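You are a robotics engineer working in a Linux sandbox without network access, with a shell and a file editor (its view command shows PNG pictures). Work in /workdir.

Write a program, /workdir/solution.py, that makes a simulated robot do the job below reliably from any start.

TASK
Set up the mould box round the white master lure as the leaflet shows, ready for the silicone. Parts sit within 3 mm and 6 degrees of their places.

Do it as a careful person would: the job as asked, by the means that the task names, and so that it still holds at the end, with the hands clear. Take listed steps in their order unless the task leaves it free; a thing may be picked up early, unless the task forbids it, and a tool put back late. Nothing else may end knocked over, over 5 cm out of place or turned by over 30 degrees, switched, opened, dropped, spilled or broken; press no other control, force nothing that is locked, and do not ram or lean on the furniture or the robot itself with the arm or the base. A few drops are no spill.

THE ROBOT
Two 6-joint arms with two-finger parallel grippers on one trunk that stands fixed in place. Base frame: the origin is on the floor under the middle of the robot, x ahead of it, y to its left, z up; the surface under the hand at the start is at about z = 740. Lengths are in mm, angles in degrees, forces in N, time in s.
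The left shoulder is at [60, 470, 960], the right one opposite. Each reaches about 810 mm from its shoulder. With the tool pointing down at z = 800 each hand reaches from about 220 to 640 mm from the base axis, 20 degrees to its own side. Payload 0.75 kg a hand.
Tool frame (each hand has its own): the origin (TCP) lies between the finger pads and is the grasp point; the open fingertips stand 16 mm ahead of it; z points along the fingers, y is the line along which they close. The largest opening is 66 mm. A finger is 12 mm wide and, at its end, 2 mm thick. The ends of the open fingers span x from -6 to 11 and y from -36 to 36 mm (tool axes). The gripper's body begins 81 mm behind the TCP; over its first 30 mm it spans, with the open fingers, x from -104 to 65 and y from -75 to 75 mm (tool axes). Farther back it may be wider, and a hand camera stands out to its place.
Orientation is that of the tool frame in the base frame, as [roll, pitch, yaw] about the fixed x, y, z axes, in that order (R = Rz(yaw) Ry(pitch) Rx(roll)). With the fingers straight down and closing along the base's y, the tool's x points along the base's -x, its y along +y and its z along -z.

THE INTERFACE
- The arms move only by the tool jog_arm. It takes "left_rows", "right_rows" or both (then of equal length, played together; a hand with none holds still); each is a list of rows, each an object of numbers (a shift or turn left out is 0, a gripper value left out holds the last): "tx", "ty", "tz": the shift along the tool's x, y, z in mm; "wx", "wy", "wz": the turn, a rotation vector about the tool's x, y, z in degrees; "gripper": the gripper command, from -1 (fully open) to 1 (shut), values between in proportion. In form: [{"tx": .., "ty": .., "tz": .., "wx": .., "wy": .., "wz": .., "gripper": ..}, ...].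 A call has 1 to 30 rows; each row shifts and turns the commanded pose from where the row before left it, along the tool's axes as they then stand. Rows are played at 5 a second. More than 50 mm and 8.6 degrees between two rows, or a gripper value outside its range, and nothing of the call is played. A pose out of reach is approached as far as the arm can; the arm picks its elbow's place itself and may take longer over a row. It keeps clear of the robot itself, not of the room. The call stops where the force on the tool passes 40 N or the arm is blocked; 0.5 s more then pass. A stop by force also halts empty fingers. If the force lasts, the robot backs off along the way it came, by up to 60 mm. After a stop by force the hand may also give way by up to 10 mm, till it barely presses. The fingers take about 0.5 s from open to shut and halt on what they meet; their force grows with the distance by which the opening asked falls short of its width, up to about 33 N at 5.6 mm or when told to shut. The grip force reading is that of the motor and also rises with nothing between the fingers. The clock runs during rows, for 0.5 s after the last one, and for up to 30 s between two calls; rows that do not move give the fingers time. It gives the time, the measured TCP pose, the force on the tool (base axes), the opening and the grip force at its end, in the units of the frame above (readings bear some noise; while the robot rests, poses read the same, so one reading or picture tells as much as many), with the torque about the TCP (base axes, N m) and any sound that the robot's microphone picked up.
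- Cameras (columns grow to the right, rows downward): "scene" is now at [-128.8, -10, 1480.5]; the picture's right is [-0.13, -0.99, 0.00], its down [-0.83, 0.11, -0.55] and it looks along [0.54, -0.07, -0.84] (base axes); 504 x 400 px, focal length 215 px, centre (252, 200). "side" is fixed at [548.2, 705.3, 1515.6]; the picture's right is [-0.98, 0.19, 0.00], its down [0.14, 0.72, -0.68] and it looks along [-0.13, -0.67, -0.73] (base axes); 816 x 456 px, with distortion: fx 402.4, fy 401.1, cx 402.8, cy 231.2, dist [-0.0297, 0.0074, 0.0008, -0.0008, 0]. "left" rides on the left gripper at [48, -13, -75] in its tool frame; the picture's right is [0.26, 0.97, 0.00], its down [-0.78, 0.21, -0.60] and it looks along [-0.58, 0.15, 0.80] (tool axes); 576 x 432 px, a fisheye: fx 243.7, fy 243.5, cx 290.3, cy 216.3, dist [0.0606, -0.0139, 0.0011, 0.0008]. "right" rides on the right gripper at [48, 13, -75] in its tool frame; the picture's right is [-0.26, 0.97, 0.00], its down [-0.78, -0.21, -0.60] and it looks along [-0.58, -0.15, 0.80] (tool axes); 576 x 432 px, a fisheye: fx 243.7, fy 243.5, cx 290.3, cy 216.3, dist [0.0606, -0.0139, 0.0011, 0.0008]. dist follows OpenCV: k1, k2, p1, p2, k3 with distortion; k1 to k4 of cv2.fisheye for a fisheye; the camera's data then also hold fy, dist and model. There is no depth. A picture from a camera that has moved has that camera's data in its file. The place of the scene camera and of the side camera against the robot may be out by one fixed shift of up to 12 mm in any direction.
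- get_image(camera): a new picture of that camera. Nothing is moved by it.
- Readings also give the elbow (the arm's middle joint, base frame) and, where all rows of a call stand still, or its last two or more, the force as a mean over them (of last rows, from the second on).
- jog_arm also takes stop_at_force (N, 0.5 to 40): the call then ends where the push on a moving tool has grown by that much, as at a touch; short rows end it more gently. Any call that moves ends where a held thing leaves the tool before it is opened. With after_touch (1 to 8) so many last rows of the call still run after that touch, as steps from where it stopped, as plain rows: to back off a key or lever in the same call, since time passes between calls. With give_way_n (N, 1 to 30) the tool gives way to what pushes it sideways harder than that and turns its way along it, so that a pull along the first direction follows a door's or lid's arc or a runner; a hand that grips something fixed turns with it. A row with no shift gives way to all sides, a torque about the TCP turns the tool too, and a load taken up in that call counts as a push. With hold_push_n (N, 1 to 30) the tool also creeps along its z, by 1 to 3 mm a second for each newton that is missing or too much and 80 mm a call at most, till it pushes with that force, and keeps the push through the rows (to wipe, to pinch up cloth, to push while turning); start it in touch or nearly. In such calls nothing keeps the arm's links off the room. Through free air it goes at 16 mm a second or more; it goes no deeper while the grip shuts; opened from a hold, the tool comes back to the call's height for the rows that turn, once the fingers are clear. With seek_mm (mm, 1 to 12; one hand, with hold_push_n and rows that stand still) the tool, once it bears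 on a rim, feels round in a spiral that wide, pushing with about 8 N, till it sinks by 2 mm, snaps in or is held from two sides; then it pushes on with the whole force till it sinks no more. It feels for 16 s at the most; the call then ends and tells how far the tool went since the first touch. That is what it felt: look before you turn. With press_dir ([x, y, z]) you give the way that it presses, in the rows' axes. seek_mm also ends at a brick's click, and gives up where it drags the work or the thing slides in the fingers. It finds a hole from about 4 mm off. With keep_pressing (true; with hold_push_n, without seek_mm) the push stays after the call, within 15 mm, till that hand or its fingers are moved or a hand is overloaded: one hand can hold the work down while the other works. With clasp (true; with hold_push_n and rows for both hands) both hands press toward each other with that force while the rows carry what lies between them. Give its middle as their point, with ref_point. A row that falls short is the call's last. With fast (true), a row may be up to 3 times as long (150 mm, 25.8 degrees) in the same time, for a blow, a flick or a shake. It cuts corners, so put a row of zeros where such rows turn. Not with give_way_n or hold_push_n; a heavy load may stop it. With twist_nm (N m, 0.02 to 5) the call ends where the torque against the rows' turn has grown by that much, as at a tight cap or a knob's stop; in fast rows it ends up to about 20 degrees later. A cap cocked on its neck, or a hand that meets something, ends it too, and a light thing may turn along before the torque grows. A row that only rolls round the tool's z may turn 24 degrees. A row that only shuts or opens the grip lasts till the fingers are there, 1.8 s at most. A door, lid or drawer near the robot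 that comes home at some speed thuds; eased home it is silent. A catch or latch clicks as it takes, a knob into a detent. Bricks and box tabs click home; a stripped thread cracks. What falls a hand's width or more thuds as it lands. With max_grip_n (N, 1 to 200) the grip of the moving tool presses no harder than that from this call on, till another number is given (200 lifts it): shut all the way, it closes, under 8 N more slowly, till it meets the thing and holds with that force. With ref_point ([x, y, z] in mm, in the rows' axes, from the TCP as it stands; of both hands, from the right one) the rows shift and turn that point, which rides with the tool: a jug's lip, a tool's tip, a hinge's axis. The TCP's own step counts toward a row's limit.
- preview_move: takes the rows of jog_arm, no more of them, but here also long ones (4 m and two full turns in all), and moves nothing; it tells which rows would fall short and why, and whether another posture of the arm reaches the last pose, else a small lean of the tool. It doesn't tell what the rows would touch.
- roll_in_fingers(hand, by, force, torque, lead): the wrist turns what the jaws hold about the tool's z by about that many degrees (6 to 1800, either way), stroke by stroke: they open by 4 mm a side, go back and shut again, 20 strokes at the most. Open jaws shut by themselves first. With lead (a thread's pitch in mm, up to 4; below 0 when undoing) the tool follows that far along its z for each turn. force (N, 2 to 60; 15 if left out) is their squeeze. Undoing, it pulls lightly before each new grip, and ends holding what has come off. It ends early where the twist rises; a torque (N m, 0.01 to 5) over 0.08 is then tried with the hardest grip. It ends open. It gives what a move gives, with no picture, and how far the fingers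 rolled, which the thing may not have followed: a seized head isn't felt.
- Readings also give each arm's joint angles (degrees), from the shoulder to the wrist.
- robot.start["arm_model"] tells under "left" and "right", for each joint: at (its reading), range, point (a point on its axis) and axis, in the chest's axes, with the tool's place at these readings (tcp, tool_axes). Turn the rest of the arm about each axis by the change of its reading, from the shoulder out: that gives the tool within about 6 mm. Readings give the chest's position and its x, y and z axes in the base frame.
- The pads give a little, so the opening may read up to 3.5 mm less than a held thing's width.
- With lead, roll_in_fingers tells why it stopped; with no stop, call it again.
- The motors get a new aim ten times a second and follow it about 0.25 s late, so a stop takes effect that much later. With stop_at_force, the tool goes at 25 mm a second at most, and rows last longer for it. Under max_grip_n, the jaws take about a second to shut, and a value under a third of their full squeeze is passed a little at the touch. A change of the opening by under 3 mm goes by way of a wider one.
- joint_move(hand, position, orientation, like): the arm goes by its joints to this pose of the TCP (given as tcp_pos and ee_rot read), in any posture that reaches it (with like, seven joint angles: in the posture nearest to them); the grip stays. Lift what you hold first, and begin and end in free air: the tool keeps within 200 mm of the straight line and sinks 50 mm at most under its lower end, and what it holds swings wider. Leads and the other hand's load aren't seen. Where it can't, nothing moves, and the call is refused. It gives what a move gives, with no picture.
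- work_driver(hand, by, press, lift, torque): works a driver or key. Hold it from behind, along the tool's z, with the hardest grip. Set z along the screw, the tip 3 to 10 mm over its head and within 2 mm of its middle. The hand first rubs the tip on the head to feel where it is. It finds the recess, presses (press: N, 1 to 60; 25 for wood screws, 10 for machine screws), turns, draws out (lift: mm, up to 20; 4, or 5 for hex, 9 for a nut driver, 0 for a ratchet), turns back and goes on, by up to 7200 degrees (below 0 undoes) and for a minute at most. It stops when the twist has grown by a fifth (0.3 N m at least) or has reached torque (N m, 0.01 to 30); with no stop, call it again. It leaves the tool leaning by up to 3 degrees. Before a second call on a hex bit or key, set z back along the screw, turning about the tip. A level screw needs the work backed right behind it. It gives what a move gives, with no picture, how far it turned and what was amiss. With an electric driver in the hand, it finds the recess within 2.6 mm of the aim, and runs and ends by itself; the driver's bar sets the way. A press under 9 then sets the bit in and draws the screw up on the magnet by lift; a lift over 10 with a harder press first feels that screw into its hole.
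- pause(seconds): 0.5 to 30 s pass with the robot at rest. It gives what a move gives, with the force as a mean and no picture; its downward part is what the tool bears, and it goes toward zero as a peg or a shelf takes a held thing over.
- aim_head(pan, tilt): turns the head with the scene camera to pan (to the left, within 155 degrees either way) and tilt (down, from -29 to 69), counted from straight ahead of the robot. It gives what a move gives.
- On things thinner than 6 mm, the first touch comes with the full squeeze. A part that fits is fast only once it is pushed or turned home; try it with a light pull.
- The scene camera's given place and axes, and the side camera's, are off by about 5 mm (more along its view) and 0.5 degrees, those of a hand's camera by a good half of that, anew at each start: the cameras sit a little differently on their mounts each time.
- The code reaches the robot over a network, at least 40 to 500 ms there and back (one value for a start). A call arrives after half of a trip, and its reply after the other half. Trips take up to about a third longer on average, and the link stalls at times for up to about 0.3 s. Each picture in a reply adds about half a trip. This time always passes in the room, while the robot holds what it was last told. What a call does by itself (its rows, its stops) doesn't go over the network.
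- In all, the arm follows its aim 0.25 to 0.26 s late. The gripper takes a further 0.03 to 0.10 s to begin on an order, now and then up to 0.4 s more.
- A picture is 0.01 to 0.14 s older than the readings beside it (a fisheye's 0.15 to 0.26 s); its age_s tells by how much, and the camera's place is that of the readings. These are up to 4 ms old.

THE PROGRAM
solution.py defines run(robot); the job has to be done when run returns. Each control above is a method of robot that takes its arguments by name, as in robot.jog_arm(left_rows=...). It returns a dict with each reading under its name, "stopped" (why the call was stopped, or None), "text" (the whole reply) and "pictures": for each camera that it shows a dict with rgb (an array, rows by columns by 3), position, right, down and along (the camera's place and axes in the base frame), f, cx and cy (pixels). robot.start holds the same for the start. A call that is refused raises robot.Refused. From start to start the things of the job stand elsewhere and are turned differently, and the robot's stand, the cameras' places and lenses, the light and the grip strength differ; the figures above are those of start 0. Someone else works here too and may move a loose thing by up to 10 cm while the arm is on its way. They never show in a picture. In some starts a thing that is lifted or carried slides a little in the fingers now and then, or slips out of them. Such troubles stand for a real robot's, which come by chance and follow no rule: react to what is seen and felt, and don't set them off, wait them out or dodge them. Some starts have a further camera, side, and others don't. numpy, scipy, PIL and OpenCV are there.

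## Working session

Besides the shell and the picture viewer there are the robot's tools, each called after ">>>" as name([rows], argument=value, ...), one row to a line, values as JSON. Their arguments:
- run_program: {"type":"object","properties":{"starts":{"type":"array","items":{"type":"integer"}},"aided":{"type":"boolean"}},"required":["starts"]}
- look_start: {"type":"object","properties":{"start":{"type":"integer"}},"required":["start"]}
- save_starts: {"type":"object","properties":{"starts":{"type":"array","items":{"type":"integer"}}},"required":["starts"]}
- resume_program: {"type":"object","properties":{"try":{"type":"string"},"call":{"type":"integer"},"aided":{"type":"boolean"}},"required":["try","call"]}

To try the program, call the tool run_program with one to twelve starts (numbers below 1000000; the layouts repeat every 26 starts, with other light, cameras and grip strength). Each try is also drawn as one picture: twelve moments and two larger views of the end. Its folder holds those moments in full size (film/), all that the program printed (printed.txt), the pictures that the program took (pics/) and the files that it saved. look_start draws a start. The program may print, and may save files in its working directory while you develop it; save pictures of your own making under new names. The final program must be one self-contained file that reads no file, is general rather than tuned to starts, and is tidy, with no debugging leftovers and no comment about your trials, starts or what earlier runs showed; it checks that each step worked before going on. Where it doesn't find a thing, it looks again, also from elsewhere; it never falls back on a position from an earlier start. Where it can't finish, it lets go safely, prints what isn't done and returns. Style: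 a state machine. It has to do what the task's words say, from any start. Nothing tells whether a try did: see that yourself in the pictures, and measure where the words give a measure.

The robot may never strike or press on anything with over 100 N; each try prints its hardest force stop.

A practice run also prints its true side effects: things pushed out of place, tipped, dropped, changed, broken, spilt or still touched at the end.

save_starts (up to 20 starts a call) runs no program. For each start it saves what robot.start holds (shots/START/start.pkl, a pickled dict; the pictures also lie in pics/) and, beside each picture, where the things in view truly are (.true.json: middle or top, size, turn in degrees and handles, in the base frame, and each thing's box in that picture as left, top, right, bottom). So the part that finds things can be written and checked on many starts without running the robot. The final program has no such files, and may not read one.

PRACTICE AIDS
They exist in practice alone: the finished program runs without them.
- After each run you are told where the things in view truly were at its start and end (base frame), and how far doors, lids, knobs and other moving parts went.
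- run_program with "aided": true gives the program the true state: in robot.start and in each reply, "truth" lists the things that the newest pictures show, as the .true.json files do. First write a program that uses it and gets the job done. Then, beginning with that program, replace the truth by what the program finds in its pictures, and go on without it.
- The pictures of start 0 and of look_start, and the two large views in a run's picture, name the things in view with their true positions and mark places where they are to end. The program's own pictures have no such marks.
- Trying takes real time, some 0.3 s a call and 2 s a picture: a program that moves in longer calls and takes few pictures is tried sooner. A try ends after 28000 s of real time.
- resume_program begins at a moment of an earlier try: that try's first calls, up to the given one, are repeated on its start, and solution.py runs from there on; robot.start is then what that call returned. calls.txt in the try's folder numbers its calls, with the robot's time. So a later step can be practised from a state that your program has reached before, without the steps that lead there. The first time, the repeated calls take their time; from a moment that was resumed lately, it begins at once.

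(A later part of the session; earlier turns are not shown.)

```bash
cd /workdir && ls runs/020_start27 && grep -vE "^ *[0-9.]+ c[0-9]+ +(hover|sink|look|feed|tuck)" runs/020_start27/log.txt | cut -c1-220 | sed -n 8,200p
```

```text
calls.txt
ev.pkl
film
film.png
log.txt
pics
printed.txt
solution.py
  95.5 c44    short wall [ 485 -364  777] t0; short wall [ 484 -474  777] t0; long wall [ 550 -420  777] t0; long wall [ 615 -420  777] t0; bed [403 271 756] t0; lure [723 243 749] t1; wedge [449  45 750] t0; peg [461 29
 153.0 c56 SEARCH CHOOSE p22
 153.0 c56 CHOOSE bed [403.3 270.9 756.5] -> [0.0 0.0] l tilt-40 o66[-35   0  -1]   cpu 50
 165.1 c58 APPROACH GRASP p23 0.91/371 [403.6 271.1 757.0] [401.0, 276.0, 757.0]
 174.4 c66 GRASP p25 hold [-1.9  0.2  0.5 -0.9 -0.3  0.4] 0.92/269 0.92,0.92, o57.6 F 32.6
 180.1 c68   obs p26 [-6.1  1.8 33.4  1.4  0.7 -0.5] 0.84/90 hold [-1.3  0.0  0.0 -0.9 -0.7  0.5] 0.86/269 0.86,0.86, o57.6 TRUE [-6.0  1.0 34.0] t1
 182.4 c70   obs p27 [ 0.6  1.0  7.0 -0.2  0.4 -0.3] 0.91/137 hold [-1.3  0.1 -0.2 -1.0 -0.2  0.5] 0.81/269 0.80,0.80, o57.6 TRUE [0.0 1.0 7.0] t0
 197.3 c82   judge bed False 0.91/371 [0.0 1.4 2.6 1.0 0.4 0.3] [1.8 4.4] 0.84/290 TRUE [0.0 1.0 2.0] t1
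 207.1 c85   judge bed False 0.97/392 [0.1 1.7 1.2 0.7 0.8 0.4] [2.0 2.8] 0.84/345 TRUE [0.0 1.0 2.0] t1
 207.1 c85 CHECK SETBACK the bed does not sit in its place p29
 209.8 c87 RECOVER CHOOSE p29
 229.8 c93 INSPECT CHOOSE p31
 229.8 c93 CHOOSE bed [ 463.7 -126.1  769.4] -> [0.0 0.0] r tilt1 o66[ 0  0 -1]   cpu 53
 241.3 c96 APPROACH GRASP p32 0.95/308 [ 464.1 -126.2  769.2] [465.0, -121.0, 770.0]
 250.7 c104 GRASP p34 hold [ 0.9  0.1  0.0 -0.0  0.3  0.3] 0.96/273 0.96,0.96, o57.7 F 32.6
 253.3 c106   obs p35 [ 0.2  1.1 44.3  0.5  0.2 -0.0] 1.00/28 hold [ 1.0  0.1  0.1 -0.1  0.2  0.3] 0.92/271 0.92,0.92, o57.7 TRUE [-1.0  1.0 44.0] t1
 255.8 c108   obs p36 [-2.1 -0.0 11.0  0.5  0.3 -0.0] 1.00/88 hold [ 1.1  0.1  0.1 -0.1  0.1  0.3] 0.97/271 0.97,0.97, o57.7 TRUE [-3.0  0.0 11.0] t1
 269.4 c118   judge bed True 0.98/294 [ 0.5  0.7 -0.1 -0.1 -0.2 -0.0] [0.9 0.2] 0.98/153 TRUE [0.0 0.0 0.0] t0
 269.4 c118 CHECK bed CHOOSE p37 0.98/294 TRUE [-0.3 -0.4  0.0] t0
 269.4 c118 CHOOSE lure [723.3 243.4 748.7] -> [-9.5  2.0] l tilt-34 SKEW[ 17.0  -0.1 -24.7] o61[ 4  0 -4] SPOT [356.2  13.7 748.1]  cpu 58
 282.7 c121 APPROACH GRASP p38 0.95/132 [718.5 244.8 749.0] [718.0, 251.0, 749.0]
 297.1 c132 GRASP p40 hold [ 1.5  1.1 -0.2 -1.1  5.3  1.6] 0.59/140 0.63,0.76, o30.2 F 33.5
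 303.5 c133 CARRY SET_DOWN l tilt-30 o44[ 5 -2 -5] [356.2  13.7 748.1] 
 311.9 c139 SET_DOWN CHECK p41
 311.9 c140 CHECK lure CHOOSE p42 0.97/157 TRUE [-1.5 -1.0  0.9] t2
 311.9 c140 CHOOSE lure [357.1  11.3 748.4] -> [-9.5  2.0] r tilt-1 o53[-25   0  -4]   cpu 62
 322.9 c143 APPROACH GRASP p43 1.00/157 [357.6  11.5 747.9] [357.0, 16.0, 749.0]
 334.0 c152 GRASP p45 hold [-0.4  0.2 -2.9  0.1  0.3  0.0] 0.92/136 0.93,0.94, o34.3 F 32.9
 340.4 c154   obs p46 [ 0.8 -1.6 44.6 -0.3 -0.2  0.1] 0.94/315 hold [-0.4  0.3 -3.2  0.4 -0.1 -0.3] 0.99/135 0.99,0.99, o34.3 TRUE [ 0.8 -1.9 43.9] t1
 342.6 c156   obs p47 [-0.7  0.0 15.1 -0.3  0.3  0.1] 0.94/367 hold [-0.4  0.3 -3.2  0.5 -0.4 -0.3] 1.00/134 1.00,1.00, o34.3 TRUE [-1.2  0.1 13.9] t2
 348.3 c160   obs p48 [0.4 0.9 5.9 0.2 0.0 0.0] 0.86/366 hold [-0.5  0.3 -3.3  0.4 -0.2 -0.2] 1.00/135 1.00,1.00, o34.3 TRUE [-0.2  1.1  4.9] t2
 352.4 c163   judge lure True 1.00/114 [0.5 1.0 0.1 0.2 0.6 0.5] [1.4 0.4] 0.90/500 TRUE [-0.2  1.1 -0.1] t2
 358.4 c166   judge lure True 1.00/97 [ 0.6  1.0  0.1  0.2 -0.7  0.5] [1.5 0.3] 0.98/500 TRUE [-0.2  1.1 -0.1] t2
 358.4 c166 CHECK lure CHOOSE p50 1.00/97 TRUE [-0.2  1.1 -0.1] t2
 358.4 c166 CHOOSE wedge [449.0  45.3 749.5] -> [83.9  0.0] r tilt-25 o33[2 0 0]   cpu 65
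 366.8 c169 APPROACH GRASP p51 0.43/85 [450.3  46.2 749.4] [449.0, 51.0, 750.0]
 380.1 c178 GRASP p53 hold [ 0.7 -0.1 -2.3 -0.6 -0.7 -0.3] 0.80/107 0.91,0.81, o17.6 F 33.1
 387.9 c179 CARRY SET_DOWN r tilt-26 o27[ 2  0 -2] [ 333.2 -225.0  749.5] 
 395.9 c185 SET_DOWN CHECK p54
 395.9 c186 CHECK wedge CHOOSE p55 0.46/84 TRUE [-0.9 -1.4  0.8] t0
 395.9 c186 CHOOSE wedge [ 333.4 -225.4  749.5] -> [83.9  0.0] r tilt0 o33[2 0 0]   cpu 70
 401.8 c189 APPROACH GRASP p56 0.73/105 [ 333.4 -225.4  749.0] [334.0, -221.0, 750.0]
 412.5 c198 GRASP p58 hold [ 0.6 -0.5  0.3 -0.6  0.2 -0.2] 0.70/94 0.71,0.68, o16.6 F 32.8
 418.8 c200   obs p59 [-0.9 -0.6 42.2 -0.5  0.1  0.2] 0.97/264 hold [ 0.8 -0.4 -0.2 -0.5 -0.3 -0.4] 0.56/94 0.53,0.66, o16.6 TRUE [-0.2 -0.5 43.5] t1
 420.9 c202   obs p60 [-0.1  0.0 16.0  1.0 -0.1 -0.8] 0.99/220 hold [ 0.7 -0.2 -0.3 -0.8  0.5  0.2] 0.62/96 0.59,0.59, o16.6 TRUE [-0.2  0.5 16.5] t1
 425.6 c206   obs p61 [-0.2  0.0 -0.4 -0.2  0.8  0.9] 0.98/190 hold [ 0.9 -0.5 -0.8  0.0  0.1 -0.7] 0.67/70 0.71,0.72, o16.6 TRUE [0.8 0.5 0.5] t1
 429.6 c209   judge wedge True 0.68/93 [-0.0  0.0  0.1  0.1  0.3  0.1] [0.1 0.2] 0.95/256 TRUE [0.8 0.5 0.5] t0
 429.6 c209 CHECK wedge CHOOSE p62 0.68/93 TRUE [0.8 0.5 0.5] t0
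 429.6 c209 CHOOSE peg [630.5 357.7 750.5] -> [ 66.2 -19.0] l tilt5 o24[0 0 2] SPOT [342.7 -35.9 750.5]  cpu 76
 443.5 c213 APPROACH CHOOSE p63 0.86/48 [631.1 354.9 752.2] [628.0, 366.0, 750.0]
 443.5 c213 CHOOSE peg [460.7 293.2 759.3] -> [ 66.2 -19.0] l tilt-0 o24[0 0 2] SPOT [328.3  -2.3 750.5]  cpu 80
 451.9 c215 APPROACH GRASP p64 0.61/48 [460.8 293.1 759.4] [457.0, 298.0, 759.0]
 462.8 c224 GRASP p66 hold [-0.6  0.2 -1.4  0.0  0.3  0.0] 0.57/26 0.55,0.59, o7.5 F 32.8
 467.1 c225 CARRY SET_DOWN l tilt0 o18[-1  0  1] [328.3  -2.3 750.5] 
 474.6 c231 SET_DOWN CHECK p67
 474.6 c232 CHECK peg CHOOSE p68 0.40/50 TRUE [-0.6 -1.2 -0.2] t0
 474.6 c232 CHOOSE peg [371.1 349.2 759.5] -> [ 66.2 -19.0] l tilt-0 o24[0 0 2] SPOT [354.2 -16.2 750.5]  cpu 85
 484.5 c235 APPROACH GRASP p69 0.88/48 [370.8 349.0 759.4] [368.0, 353.0, 759.0]
 495.0 c244 GRASP p71 hold [ 0.2  0.2 -0.5 -0.1 -0.4  0.0] 0.71/27 0.66,0.67, o7.5 F 32.8
 499.8 c245 CARRY SET_DOWN l tilt-0 o18[0 0 1] [354.2 -16.2 750.5] 
 507.2 c251 SET_DOWN CHECK p72
 507.2 c252 CHECK peg CHOOSE p73 0.65/51 TRUE [-1.0 -0.9 -0.2] t0
 507.2 c252 CHOOSE peg [631.1 354.9 752.2] -> [-79.0  19.0] l tilt-2 o24[0 0 2]   cpu 87
 515.1 c255 APPROACH GRASP p74 0.90/48 [631.2 354.9 752.1] [628.0, 366.0, 750.0]
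 526.1 c264 GRASP p76 hold [ 0.9  0.1  1.1  0.0 -0.0  0.0] 0.44/35 0.54,0.46,0.53,0.51,0.54,0.59, o7.5 F 33.0
 535.0 c267   obs p77 [ -0.7  -3.1  45.8 -23.8  -5.8  -0.3] 0.87/296 hold [ 4.0  0.1  0.3  0.1 24.6  0.2] 0.31/35 0.36,0.79,0.79,0.62,0.79,0.68, SLID o7.5 TRUE [-2.4 -3.6 46.0] t24
 535.0 c267 SEAT SETBACK the place is out of reach p77
 538.5 c269 RECOVER CARRY p77
 545.6 c270 CARRY SET_DOWN l tilt-0 o18[4 0 2] [372.2 130.2 750.5] 
 553.3 c276 SET_DOWN CHECK p78
 553.3 c277 CHECK peg CHOOSE p79 0.45/50 TRUE [-3.1 -1.0 -0.2] t0
 570.4 c283 INSPECT CHOOSE p81
 570.4 c283 CHOOSE peg [373.7 129.2 750.5] -> [-79.0  19.0] l tilt-25 o24[0 0 2]   cpu 95
 584.6 c287 APPROACH GRASP p82 0.88/48 [372.6 129.6 750.5] [372.0, 134.0, 750.0]
 595.0 c296 GRASP p84 hold [1.1 0.2 1.0 0.0 0.3 0.0] 1.00/35 0.88,0.96, o7.5 F 32.7
 603.4 c299   obs p85 [ 0.8  2.5 43.1 -0.3  0.7 -0.0] 0.79/368 hold [1.0 0.2 0.7 0.1 0.6 0.1] 0.66/37 0.78,0.77, o7.5 TRUE [-0.4  2.4 44.0] t1
 605.6 c301   obs p86 [-0.9  0.6 13.2  0.7  0.5  0.0] 0.80/267 hold [ 1.2 -0.1  1.1 -0.1  0.3 -0.0] 0.76/32 0.85,0.77, o7.5 TRUE [-2.4  0.4 14.0] t1
 612.6 c306   obs p87 [ 0.2 -0.1 -0.3 -0.1 -0.4  0.0] 0.83/220 hold [ 1.2 -0.1  1.1 -0.0  0.4 -0.0] 0.74/30 0.88,0.75, o7.5 TRUE [-1.4 -0.6  0.0] t0
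 616.2 c309   judge peg True 1.00/17 [ 0.2 -0.2  0.0  0.0  0.1 -0.0] [0.3 0.0] 0.84/331 TRUE [-0.4 -0.6  0.0] t0
 616.2 c309 CHECK peg CHOOSE p88 1.00/17 TRUE [-0.4 -0.6  0.0] t0
 616.2 c309 CHOOSE peg [531.1 127.6 759.7] -> [-79.0 -19.0] l tilt20 o24[0 0 2]   cpu 97
 624.6 c312 APPROACH CHOOSE p89 0.50/27 [536.4 121.8 750.3] [530.0, 133.0, 759.0]
 624.6 c312 CHOOSE peg [536.4 121.8 750.3] -> [-79.0 -19.0] l tilt16 o24[0 0 5]   cpu 99
 629.7 c314 APPROACH CHOOSE p90 0.41/40 [536.3 123.9 750.4] [530.0, 133.0, 759.0]
 629.7 c314 CHOOSE peg [536.3 123.9 750.4] -> [-79.0 -19.0] l tilt20 o24[0 0 5]   cpu 100
 633.4 c316 APPROACH GRASP p91 0.89/41 [536.6 123.6 750.6] [530.0, 133.0, 759.0]
 644.1 c325 GRASP p93 hold [ 0.3  0.8 -7.7 -0.1  0.0  0.1] 0.09/30 0.94,0.94,0.81,0.98,0.42,0.50, SLID o7.5 F 33.0
 647.7 c326 CARRY SET_DOWN l tilt20 o18[ 3 -1 -2] [537.2  96.7 750.5] 
 655.8 c332 SET_DOWN CHECK p94
 655.8 c333 CHECK peg CHOOSE p95 0.69/48 TRUE [-3.3 -0.1  0.0] t0
 655.8 c333 CHOOSE peg [533.9  98.3 750.2] -> [-79.0 -19.0] l tilt20 o24[0 0 2]   cpu 103
 660.1 c336 APPROACH GRASP p96 0.74/46 [533.9  98.7 750.4] [532.0, 104.0, 750.0]
 670.9 c345 GRASP p98 hold [-2.5 -0.0 -1.6  0.1 -0.6 -0.0] 0.50/21 0.58,0.65,0.63,0.64,0.25,0.48, o7.5 F 33.2
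 674.7 c347   obs p99 [ 0.3 -0.1 46.3 -3.8 -1.9 -0.0] 0.67/344 hold [-2.2  0.2 -1.4 -0.1 -5.0  0.0] 0.43/22 0.51,0.78,0.45,0.67,0.61,0.52, SLID o7.5 TRUE [37.6 -0.1  0.0] t0
 677.5 c349   obs p100 [ 0.6  0.5 16.4  0.9  0.1  0.0] 0.73/236 hold [-2.0  0.3 -1.6 -0.2 -4.1  0.1] 0.69/23 0.74,0.90, o7.5 TRUE [-1.4  0.9 18.0] t5
 686.2 c355   obs p101 [ 0.9 -1.9  0.9 -1.0 -0.5 -0.0] 0.81/216 hold [-2.4  0.3 -1.6 -0.0 -4.9 -0.0] 0.85/16 0.85,0.85, o7.5 TRUE [-1.4 -0.1  2.0] t4
 690.1 c358   judge peg False 0.35/37 [-1.0 -0.2 -0.1  0.1 -0.2 -0.0] [ 1.0 -0.1] 0.77/300 TRUE [-1.4 -1.1  0.0] t0
 695.4 c361   judge peg True 0.43/32 [-0.5 -0.3 -0.0  0.1  0.0 -0.0] [0.6 0.0] 0.70/500 TRUE [-1.4 -1.1  0.0] t0
 695.4 c361 CHECK peg EXAMINE p103 0.43/32 TRUE [-1.4 -1.1  0.0] t0
 707.0 c364     chamfer p104 0.44 a10 d123 TRUE [-1.3 -0.5  0.1] t0
 707.0 c364 EXAMINE CHECK p104
 707.0 c365   judge peg True 0.94/37 [-0.1 -0.5 -0.0 -0.1 -0.2 -0.0] [ 0.6 -0.0] 0.95/178 TRUE [-1.4 -1.1  0.0] t0
 707.0 c365 CHECK peg CHOOSE p105 0.94/37 TRUE [-1.4 -1.1  0.0] t0
 707.0 c365 CHOOSE peg [354.6 -17.9 750.4] -> [ 66.2 -19.0] r tilt0 o24[0 0 2]   cpu 107
 712.3 c367 APPROACH GRASP p106 0.92/46 [354.8 -17.7 750.4] [355.0, -13.0, 750.0]
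 722.6 c376 GRASP p108 hold [ 0.4  0.1 -0.8  0.4  0.4  0.0] 0.73/25 0.75,0.76, o7.5 F 33.4
 726.5 c378   obs p109 [-0.2 -0.4 43.6 -0.1  0.6  0.0] 0.85/438 hold [ 0.5  0.1 -0.9  0.1  0.3  0.0] 0.70/25 0.73,0.70, o7.5 TRUE [ 0.0 -2.0 42.0] t0
 728.6 c380   obs p110 [ 0.9 -0.6 17.7 -0.3  0.5 -0.0] 0.86/392 hold [ 0.6  0.1 -0.8  0.2  0.7  0.0] 0.80/25 0.80,0.79, o7.5 TRUE [ 1.0 -2.0 16.0] t0
 736.9 c386   obs p111 [ 0.0  0.7  1.0  0.5 -0.6  0.0] 0.76/386 hold [ 0.5  0.2 -0.7  0.1  0.5  0.0] 0.81/17 0.79,0.86, o7.5 TRUE [0.0 0.0 0.0] t1
 741.2 c389   judge peg True 0.77/39 [ 1.2  1.3  0.2 -0.2  0.2 -0.0] [1.7 0.3] 0.86/429 TRUE [1.0 0.0 0.0] t0
 741.2 c389 CHECK peg CHOOSE p112 0.77/39 TRUE [1.0 0.0 0.0] t0
 741.2 c389 CHOOSE peg [327.2  -1.6 750.4] -> [66.2 19.0] r tilt-0 o24[0 0 2]   cpu 109
 746.6 c392 APPROACH GRASP p113 0.86/48 [327.9  -1.8 750.4] [328.0, 3.0, 750.0]
 757.5 c401 GRASP p115 hold [ 1.5 -0.2  0.5  0.1  0.1 -0.0] 0.66/30 0.71,0.75, o7.5 F 32.5
 761.4 c403   obs p116 [ 1.2  1.3 44.8 -0.1  0.0  0.0] 0.92/447 hold [ 1.6  0.3  0.8 -0.0  0.5  0.0] 0.77/28 0.91,0.87, o7.5 TRUE [-37.0  -0.4   0.0] t0
 763.4 c405   obs p117 [ 0.0  0.2 16.6 -0.3  0.3  0.0] 0.90/373 hold [1.7 0.3 0.7 0.1 0.8 0.0] 0.78/28 0.82,0.81, o7.5 TRUE [ 1.0 -0.4 16.0] t0
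 769.9 c410   obs p118 [ 0.5  0.7  1.5  0.3 -0.8 -0.0] 0.93/321 hold [1.5 0.2 0.6 0.1 0.4 0.0] 0.69/17 0.69,0.82, o7.5 TRUE [1.0 0.6 0.0] t0
 773.9 c413   judge peg True 0.74/38 [ 1.3  0.7  0.3  0.0  0.2 -0.0] [1.5 0.3] 0.91/375 TRUE [1.0 0.6 0.0] t0
 773.9 c413 CHECK peg CHOOSE p119 0.74/38 TRUE [1.0 0.6 0.0] t0
 773.9 c414   judge lure True 1.00/66 [-0.4 -0.5 -0.1 -0.2  0.8 -0.3] [0.9 0.1] 0.92/367 TRUE [-1.2 -0.9 -0.1] t2
 778.7 c417   judge lure True 1.00/75 [-0.5 -1.0 -0.1  0.1  0.0 -0.4] [ 1.3 -0.0] 0.90/500 TRUE [-1.2 -0.9 -0.1] t2
 778.7 c417 CHECK lure CHOOSE p121 1.00/75 TRUE [-1.2 -0.9 -0.1] t2
 778.7 c417 CHOOSE post [ 493.9 -571.4  750.1] -> [103.0  32.0] r tilt-20 o36[ 0  0 13]   cpu 111
 784.2 c419 APPROACH GRASP p122 0.77/159 [ 494.4 -572.0  750.2] [498.0, -565.0, 750.0]
 795.6 c428 GRASP p124 hold [ 1.1 -0.2  1.8  0.5 -0.9  0.5] 0.76/126 0.74,0.74, o18.9 F 33.2
 802.7 c430   obs p125 [-3.2 -0.9 44.0 -0.7  1.6  0.3] 0.87/278 hold [ 1.7  0.1  2.4  0.7 -0.1 -0.0] 0.67/119 0.77,0.76, o18.9 TRUE [-2.9 -1.6 43.8] t179
 804.4 c432   obs p126 [-0.3  0.1 33.9  0.4 -0.5  1.1] 0.88/276 hold [ 2.0  0.2  2.9 -0.6 -0.8 -0.0] 0.65/126 0.66,0.69, o18.9 TRUE [ 0.1 -0.6 32.8] t179
 809.0 c436   obs p127 [-2.0  0.4 12.7  0.8  0.5  0.1] 0.80/307 hold [ 1.9 -0.3  1.5 -0.2  0.0  0.4] 0.53/127 0.61,0.65,0.61,0.68,0.61,0.69, o18.9 TRUE [ 0.1  1.4 11.8] t180
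 817.2 c441   obs p128 [-0.3  1.5 12.5 -1.3  0.0 -0.7] 0.81/297 hold [ 2.9  0.1  1.9  1.1  0.6 -0.7] 0.65/127 0.61,0.59, o18.9 TRUE [ 1.1  2.4 11.8] t178
 820.8 c444   obs p129 [ 1.0 -0.1 12.4  0.1 -1.5  0.3] 0.78/303 hold [ 2.7  0.0  1.9  0.7  0.0 -0.9] 0.66/128 0.70,0.70, o18.9 TRUE [ 1.1  0.4 11.8] t176
 828.6 c449   obs p130 [ 2.3  1.1 12.7 -0.1 -0.9 -0.2] 0.77/290 hold [ 2.7  0.1  1.8  0.9  0.0 -0.9] 0.67/127 0.70,0.72, o18.9 TRUE [ 2.1  1.4 11.8] t175
 835.8 c454   obs p131 [ 0.7  2.2 13.1  0.4 -0.9  0.2] 0.77/293 hold [ 2.5  0.0  2.1  0.7 -0.3 -0.9] 0.65/128 0.68,0.70, o18.9 TRUE [ 0.1  2.4 11.8] t175
 841.6 c458   obs p132 [ 1.9 -0.9 10.6 -0.1 -0.5 -0.4] 0.69/327 hold [ 2.3  0.0  2.3  0.7 -0.2 -0.9] 0.65/116 0.70,0.70, o18.9 TRUE [ 1.1 -0.6  9.8] t175
 847.5 c462   obs p133 [ 0.4  2.2 13.4  0.3 -0.3  0.3] 0.75/293 hold [ 2.6  0.1  2.0  0.6 -0.2 -0.7] 0.68/128 0.68,0.66, o18.9 TRUE [ 1.1  3.4 11.8] t175
 851.3 c465   obs p134 [-0.8  1.8 13.3  0.3 -0.5 -0.4] 0.76/312 hold [ 2.7  0.1  1.9  0.9 -0.1 -0.6] 0.72/128 0.71,0.71, o18.9 TRUE [ 0.1  2.4 11.8] t175
 856.5 c469   obs p135 [ 1.2  2.0 13.2 -0.0 -0.6  0.1] 0.77/298 hold [ 2.6  0.1  2.0  0.7 -0.1 -0.7] 0.63/128 0.62,0.65, o18.9 TRUE [ 2.1  2.4 11.8] t175
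 860.4 c472   obs p136 [ 2.4  2.3 12.7  0.2 -1.0  0.1] 0.79/302 hold [ 2.6  0.1  2.0  0.6 -0.2 -0.7] 0.65/128 0.66,0.62, o18.9 TRUE [ 2.1  2.4 11.8] t175
 868.1 c477   obs p137 [ 0.5 -0.4 11.3 -0.3 -0.7  0.3] 0.70/312 hold [ 2.4  0.1  2.2  0.5 -0.2 -0.8] 0.66/117 0.69,0.70, o18.9 TRUE [-0.9 -0.6 10.8] t175
 872.1 c480   obs p138 [-0.9  2.2 13.5  0.9 -0.0 -0.2] 0.75/289 hold [ 2.6  0.1  1.9  0.7 -0.1 -0.7] 0.70/128 0.70,0.70, o18.9 TRUE [ 0.1  3.4 11.8] t175
 872.1 c480 SEAT SETBACK the post would not go into its place p138
 876.5 c482 RECOVER CARRY p138
 884.2 c483 CARRY SET_DOWN r tilt-20 o30[-1  0 16] [ 341.9 -118.0  749.9] 
 892.8 c489 SET_DOWN CHECK p139
 892.8 c490 CHECK post CHOOSE p140 0.81/140 TRUE [-0.7 -1.0  0.4] t90
 909.2 c496 INSPECT CHOOSE p142
 909.2 c496 CHOOSE post [ 384.4 -255.8  749.5] -> [103.0  32.0] r tilt30 o36[ 0  0 19]   cpu 125
 914.3 c498 APPROACH CHOOSE p143 0.31/68 [ 384.9 -262.8  749.7] [386.0, -252.0, 753.0]
 914.3 c498 CHOOSE post [ 384.9 -262.8  749.7] -> [-103.0   32.0] r tilt45 o36[ 0  0 13]   cpu 131
 924.0 c501 APPROACH GRASP p144 0.34/129 [ 384.6 -266.0  749.2] [386.0, -252.0, 753.0]
 934.9 c507 GRASP SETBACK the post was not gripped p145
 940.2 c510 RECOVER CHOOSE p145
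 957.4 c515 INSPECT CHOOSE p147
 975.6 c523 SEARCH CHOOSE p150
 975.6 c523 CHOOSE post [ 386.0 -257.2  750.8] -> [103.0  32.0] r tilt30 o36[ 0  0 19]   cpu 143
 987.9 c525 APPROACH GRASP p151 0.25/104 [ 386.2 -262.3  749.8] [387.0, -252.0, 753.0]
1001.0 c532 GRASP SETBACK the post was not gripped p152
1006.2 c535 RECOVER CHOOSE p152
1020.5 c540 INSPECT CHOOSE p154
1075.7 c558 SEARCH CHOOSE p161
1075.7 c558 CHOOSE post [ 341.2 -117.8  749.8] -> [103.0 -32.0] r tilt-30 o36[ 0  0 13]   cpu 171
1096.1 c560 APPROACH GRASP p162 0.77/136 [ 341.9 -117.3  749.7] [342.0, -113.0, 750.0]
1106.5 c569 GRASP p164 hold [ 2.1 -0.4  1.3  0.4  0.4  0.9] 0.76/132 0.82,0.84, o18.9 F 33.0
1113.2 c571   obs p165 [ 0.7  1.3 43.1 -0.0  0.5  0.3] 0.94/168 hold [ 2.1 -0.1  1.9  0.4  0.3  0.6] 0.72/125 0.75,0.75, o18.9 TRUE [-2.9  1.7 44.8] t179
1114.9 c573   obs p166 [ 0.8 -0.3 33.7  0.1  0.2  0.0] 0.90/162 hold [ 2.1 -0.0  1.9  0.1  0.3  0.5] 0.73/126 0.82,0.79, o18.9 TRUE [-2.9 -0.3 34.8] t179
1120.0 c577   obs p167 [ 1.7 -0.2  9.5  0.1 -0.6  0.4] 0.72/140 hold [ 2.2 -0.1  1.8  0.1  0.6  0.5] 0.62/94 0.63,0.72, o18.9 TRUE [-1.9 -0.3 10.8] t179
1127.6 c582   obs p168 [ 1.1 -1.4  9.9  0.1 -0.5 -0.2] 0.75/133 hold [ 2.1 -0.1  2.0  0.4  0.4  0.7] 0.60/102 0.64,0.76, o18.9 TRUE [-2.9 -1.3 11.8] t179
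1135.2 c587   obs p169 [ 1.5  0.5  9.5  0.2 -0.5  0.6] 0.71/128 hold [ 2.1 -0.0  1.9 -0.1  0.1  0.5] 0.61/95 0.69,0.78, o18.9 TRUE [-1.9  0.7 10.8] t179
1142.7 c592   obs p170 [ 1.4 -0.3  9.8 -0.2 -0.2 -0.5] 0.76/127 hold [ 2.1 -0.2  2.1  0.6  0.1  0.6] 0.65/96 0.66,0.79, o18.9 TRUE [-2.9 -0.3 11.8] t179
1150.3 c597   obs p171 [-0.9  0.7 23.5  0.2 -0.2 -0.2] 0.81/166 hold [ 2.0 -0.1  2.0  0.7 -0.1  0.7] 0.73/117 0.79,0.80, o18.9 TRUE [-4.9  0.7 24.8] t179
1155.1 c601   obs p172 [ 1.0  0.7 10.1  0.2 -0.3  1.2] 0.75/133 hold [ 2.1 -0.0  2.0  0.0 -0.0  0.4] 0.67/93 0.69,0.81, o18.9 TRUE [-2.9  0.7 11.8] t179
1159.9 c605   obs p173 [ 2.3 -0.1 -0.8 -0.7  0.6 -0.1] 0.68/135 hold [ 2.2 -0.1  1.8  0.4  0.8 -0.2] 0.57/72 0.67,0.73, o18.9 TRUE [-1.9 -0.3  0.8] t179
1164.1 c608   judge post True 0.62/154 [ 0.3  0.6 -1.0 -0.1  0.6 -0.3] [ 0.6 -0.9] 0.95/123 TRUE [-1.9 -0.3 -0.2] t180
1164.1 c608 CHECK post CHOOSE p174 0.62/154 TRUE [-1.9 -0.3 -0.2] t180
1164.1 c608 CHOOSE post [ 631.3 -223.1  770.4] -> [-103.0   32.0] r tilt-15 o36[ 0  0 13]   cpu 185
1180.4 c611 APPROACH GRASP p175 0.84/164 [ 632.0 -222.9  770.8] [633.0, -216.0, 771.0]
1190.7 c620 GRASP p177 hold [ 0.2 -0.1 -0.6 -0.2  0.5  0.2] 0.85/169 0.83,0.82, o19.1 F 32.9
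1196.5 c622   obs p178 [-0.8  1.7 46.5 -0.1  0.9  0.3] 0.83/377 hold [ 0.4  0.1 -1.7 -0.2  1.0 -0.3] 0.71/169 0.75,0.76, o19.1 TRUE [-0.1  0.3 44.8] t1
1198.5 c624   obs p179 [ 0.8 -0.7 33.4  0.1  0.2 -0.1] 0.80/330 hold [ 0.4  0.1 -1.3 -0.3  0.9 -0.2] 0.69/169 0.67,0.71, o19.1 TRUE [ 0.9 -2.7 31.8] t2
1204.5 c629   obs p180 [-0.5  0.6  1.8  0.5  0.1  0.5] 0.88/254 hold [ 0.4  0.1 -1.2 -0.4  0.7 -0.3] 0.68/143 0.70,0.67, o19.1 TRUE [-0.1 -0.7 -0.2] t2
1208.6 c632   judge post True 0.70/168 [ 1.2  0.4  0.4 -0.6  1.9 -0.1] [0.3 0.7] 0.80/377 TRUE [ 0.9 -0.7 -0.2] t0
1208.6 c632 CHECK post CHOOSE p181 0.70/168 TRUE [ 0.9 -0.7 -0.2] t0
1208.6 c632 CHOOSE post [ 456.6 -328.6  780.0] -> [-103.0  -32.0] r tilt-0 o36[ 0  0 13]   cpu 196
1223.0 c635 APPROACH GRASP p182 0.84/160 [ 457.1 -328.8  779.8] [459.0, -323.0, 780.0]
1233.8 c644 GRASP p184 hold [-0.1 -0.2  1.2  0.0  0.8 -0.5] 0.76/184 0.81,0.81, o19.2 F 32.9
1238.3 c646   obs p185 [-0.9  0.9 44.3  0.1 -0.1 -0.8] 0.76/388 hold [ 0.0 -0.1  1.3 -0.3  1.1  0.1] 0.74/183 0.80,0.79, o19.2 TRUE [-1.1  0.6 45.8] t1
1240.4 c648   obs p186 [ 0.1  0.7 33.2 -0.3  0.4  0.3] 0.75/339 hold [-0.1 -0.1  1.3 -0.2  1.0 -0.3] 0.75/184 0.77,0.77, o19.2 TRUE [-0.1  0.6 33.8] t1
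1246.8 c653   obs p187 [-0.1  0.4 -0.9  0.2  0.8 -0.4] 0.77/257 hold [ 0.2 -0.0  1.1 -0.2  1.2  0.2] 0.76/129 0.75,0.79, o19.2 TRUE [-0.1 -0.4 -0.2] t1
1251.0 c656   judge post True 0.72/159 [-0.1  0.4 -0.2  0.6  0.9 -0.4] [1.0 0.1] 0.75/393 TRUE [-0.1 -0.4 -0.2] t0
1251.0 c656 CHECK post CHOOSE p188 0.72/159 TRUE [-0.1 -0.4 -0.2] t0
1251.0 c656 CHOOSE SETBACK no way was found to move the post p188
1284.2 c659 RECOVER CHOOSE p188
1300.5 c665 INSPECT CHOOSE p190
1321.3 c672 SEARCH CHOOSE p193
```

```bash
cd /workdir && grep -vE "^ *[0-9.]+ c[0-9]+ +(hover|sink|look|feed|tuck)" runs/020_start27/log.txt | cut -c1-200 | sed -n 201,260p; sed -n 1,8p runs/020_start27/log.txt | cut -c1-700;  python3 tmp/ev.py 020_start27 143 144 145 151 128 133 167 170 r=60 size=400 cols=4
```

```text
1321.3 c672 CHOOSE SETBACK no way was found to move the post p193
1353.8 c674 RECOVER CHOOSE p193
1373.0 c680 INSPECT CHOOSE p195
1439.8 c699 SEARCH CHOOSE p202
1439.8 c699 CHOOSE post [ 384.6 -264.4  754.4] -> [103.0  32.0] r tilt36 o36[ 0  0 13]   cpu 279
1450.1 c701 APPROACH GRASP p203 0.18/141 [ 382.8 -268.3  754.8] [388.0, -252.0, 753.0]
1465.4 c710 GRASP p205 hold [-6.0 -0.2 -6.4 -0.4 -0.6  0.5] 0.26/143 0.42,0.38,0.30,0.39,0.33,0.33, SLID o19.1 F 32.9
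1473.2 c712   obs p206 [-1.1 -0.9 42.6 -0.4  0.6 -0.2] 0.89/395 hold [-6.0 -0.2 -6.4 -0.4 -0.6  0.5] 0.29/133 0.30,0.32,0.26,0.32,0.29,0.23, o18.5 TRUE [ 5.1 -4.6 24.8] t178
1475.5 c714   obs p207 [ 3.3  1.9 41.9  1.0 -0.7  0.8] 0.85/387 hold [-5.2 -0.0 -5.4  0.6 -0.5  0.8] 0.33/134 0.29,0.29,0.27,0.22,0.28,0.24, o17.7 TRUE [ 8.1 -2.6 24.8] t178
1483.5 c719 SEAT SETBACK the part is no longer in the fingers p208
1488.3 c722 RECOVER CHOOSE p208
1508.1 c729 INSPECT CHOOSE p210
1530.0 c736 SEARCH CHOOSE p213
1530.0 c736 CHOOSE post [443.5  30.7 762.4] -> [103.0  32.0] l tilt13 o36[ 0  0 13]   cpu 297
1547.2 c739 APPROACH GRASP p214 0.70/110 [444.4  31.7 761.9] [443.0, 36.0, 762.0]
1558.1 c748 GRASP p216 hold [ 1.6  0.6 -1.0 -0.7 -0.2 -0.2] 0.80/131 0.75,0.81, o19.1 F 33.0
1564.2 c750   obs p217 [-1.4  3.5 45.0  1.5  0.1 -1.0] 0.65/322 hold [ 1.9  0.2 -0.8  0.5  0.8 -0.1] 0.68/128 0.70,0.72, o19.1 TRUE [-1.9  2.4 44.8] t180
1566.7 c752   obs p218 [ 1.8 -1.6 32.9 -0.6 -0.8  0.6] 0.70/249 hold [ 1.8  0.1 -0.7 -0.2  0.3  0.3] 0.75/125 0.74,0.72, o19.1 TRUE [ 1.1 -1.6 32.8] t178
1576.1 c758   obs p219 [ 0.5 -2.6 10.2 -0.6  0.4 -0.8] 0.65/234 hold [ 1.7 -0.0 -0.7  0.3  0.5  0.4] 0.60/105 0.75,0.80, o19.1 TRUE [ 0.1 -0.6 10.8] t178
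1585.4 c764   obs p220 [-0.4 -1.2  0.1  0.0  0.0 -0.5] 0.71/217 hold [ 1.7  0.0 -0.6  0.6  0.4  0.5] 0.64/78 0.73,0.76, o19.0 TRUE [-0.9  0.4 -0.2] t178
1590.0 c767   judge post True 0.57/143 [-1.1  1.0 -0.9 -0.7 -1.5 -0.7] [ 0.8 -0.5] 0.68/374 TRUE [-0.9 -0.6 -0.2] t180
1590.0 c767 CHECK post CHOOSE p221 0.57/143 TRUE [-0.9 -0.6 -0.2] t180
1590.0 c767 CHOOSE long wall [ 550.0 -419.8  777.0] -> [ 0.0 32.0] r tilt0 o21[-60   0  10]   cpu 303
1601.0 c770 APPROACH GRASP p222 0.94/248 [ 550.4 -420.1  777.0] [553.0, -413.0, 777.0]
1612.3 c779 GRASP p224 hold [-0.0  0.1  1.3 -0.4  0.6  0.3] 0.83/67 0.84,0.85, o4.0 F 33.1
1616.5 c781   obs p225 [-1.6  3.3 66.4  0.9 -0.4 -0.0] 0.86/338 hold [ 0.5  0.1  1.4 -0.6  0.1  0.4] 0.98/67 0.98,0.99, o4.0 TRUE [-2.0  2.4 65.8] t1
1618.4 c783   obs p226 [-0.0  0.2 61.6  0.3 -0.1  0.0] 0.90/319 hold [ 0.4  0.1  1.4 -0.5 -0.0  0.4] 0.94/67 0.94,0.93, o4.0 TRUE [-0.0 -0.6 60.8] t0
1635.5 c800   obs p231 [ 0.5 -0.3  0.8 -0.2  0.7 -0.0] 0.76/293 hold [ 0.4  0.1  1.3 -0.7 -0.0  0.3] 1.00/33 0.98,1.00, o4.0 TRUE [-0.0 -0.6  0.8] t0
1639.8 c803   judge long wall True 1.00/160 [ 1.0  0.2  0.3 -0.2  0.3 -0.0] [1.0 0.7] 0.80/444 TRUE [-0.0 -0.6  0.8] t0
1639.8 c803 CHECK long wall CHOOSE p232 1.00/160 TRUE [-0.0 -0.6  0.8] t0
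1639.8 c803 CHOOSE long wall [ 615.3 -420.7  777.0] -> [  0.0 -32.0] r tilt0 o21[-60   0  10]   cpu 307
1645.8 c806 APPROACH GRASP p233 0.91/247 [ 614.9 -420.6  776.9] [618.0, -413.0, 777.0]
1657.0 c815 GRASP SETBACK the part is no longer in the fingers p235
1661.0 c818 RECOVER CHOOSE p235
1680.1 c825 INSPECT CHOOSE p237
1700.9 c830 TIME UP
  95.5 c44 SURVEY p18 24 sightings [-0.7  0.4  0.0  3.5 -1.0 -1.3 -0.1  0.8  1.7 -0.0 -0.5  0.0 -0.1 -0.2 -0.4 -0.1  0.5  0.0 -1.3  0.9 -3.3  0.1 -0.6  1.4 -0.2 -0.3 -0.0  0.2  0.1  0.1] real 222 2
  95.5 c44    robot [0.0 0.0 0.0] 0.0
  95.5 c44    plate [ 460.9 -125.9  751.2] 91.3
  95.5 c44    parts board [487.5 255.4 749.0] -10.6
  95.5 c44    walls board [ 500.0 -419.3  749.0] -0.5
  95.5 c44    room [ 292.4 -698.8  740.0] -0.4
  95.5 c44    leaflet [727.6 -82.8 740.0] -15.5
  95.5 c44    short wall [ 485 -364  777] t0; short wall [ 484 -474  777] t0; long wall [ 550 -420  777] t0; long wall [ 615 -420  777] t0; bed [403 271 756] t0; lure [723 243 749] t1; wedge [449  45 750] t0; peg [461 293 759] t0; peg [630 358 750] t0; peg [371 349 759] t0; peg [531 128 760] t0; post [ 457 -329  780] t0; post [ 494 -571  750] t90; post [ 384 -256  749] t90;
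```

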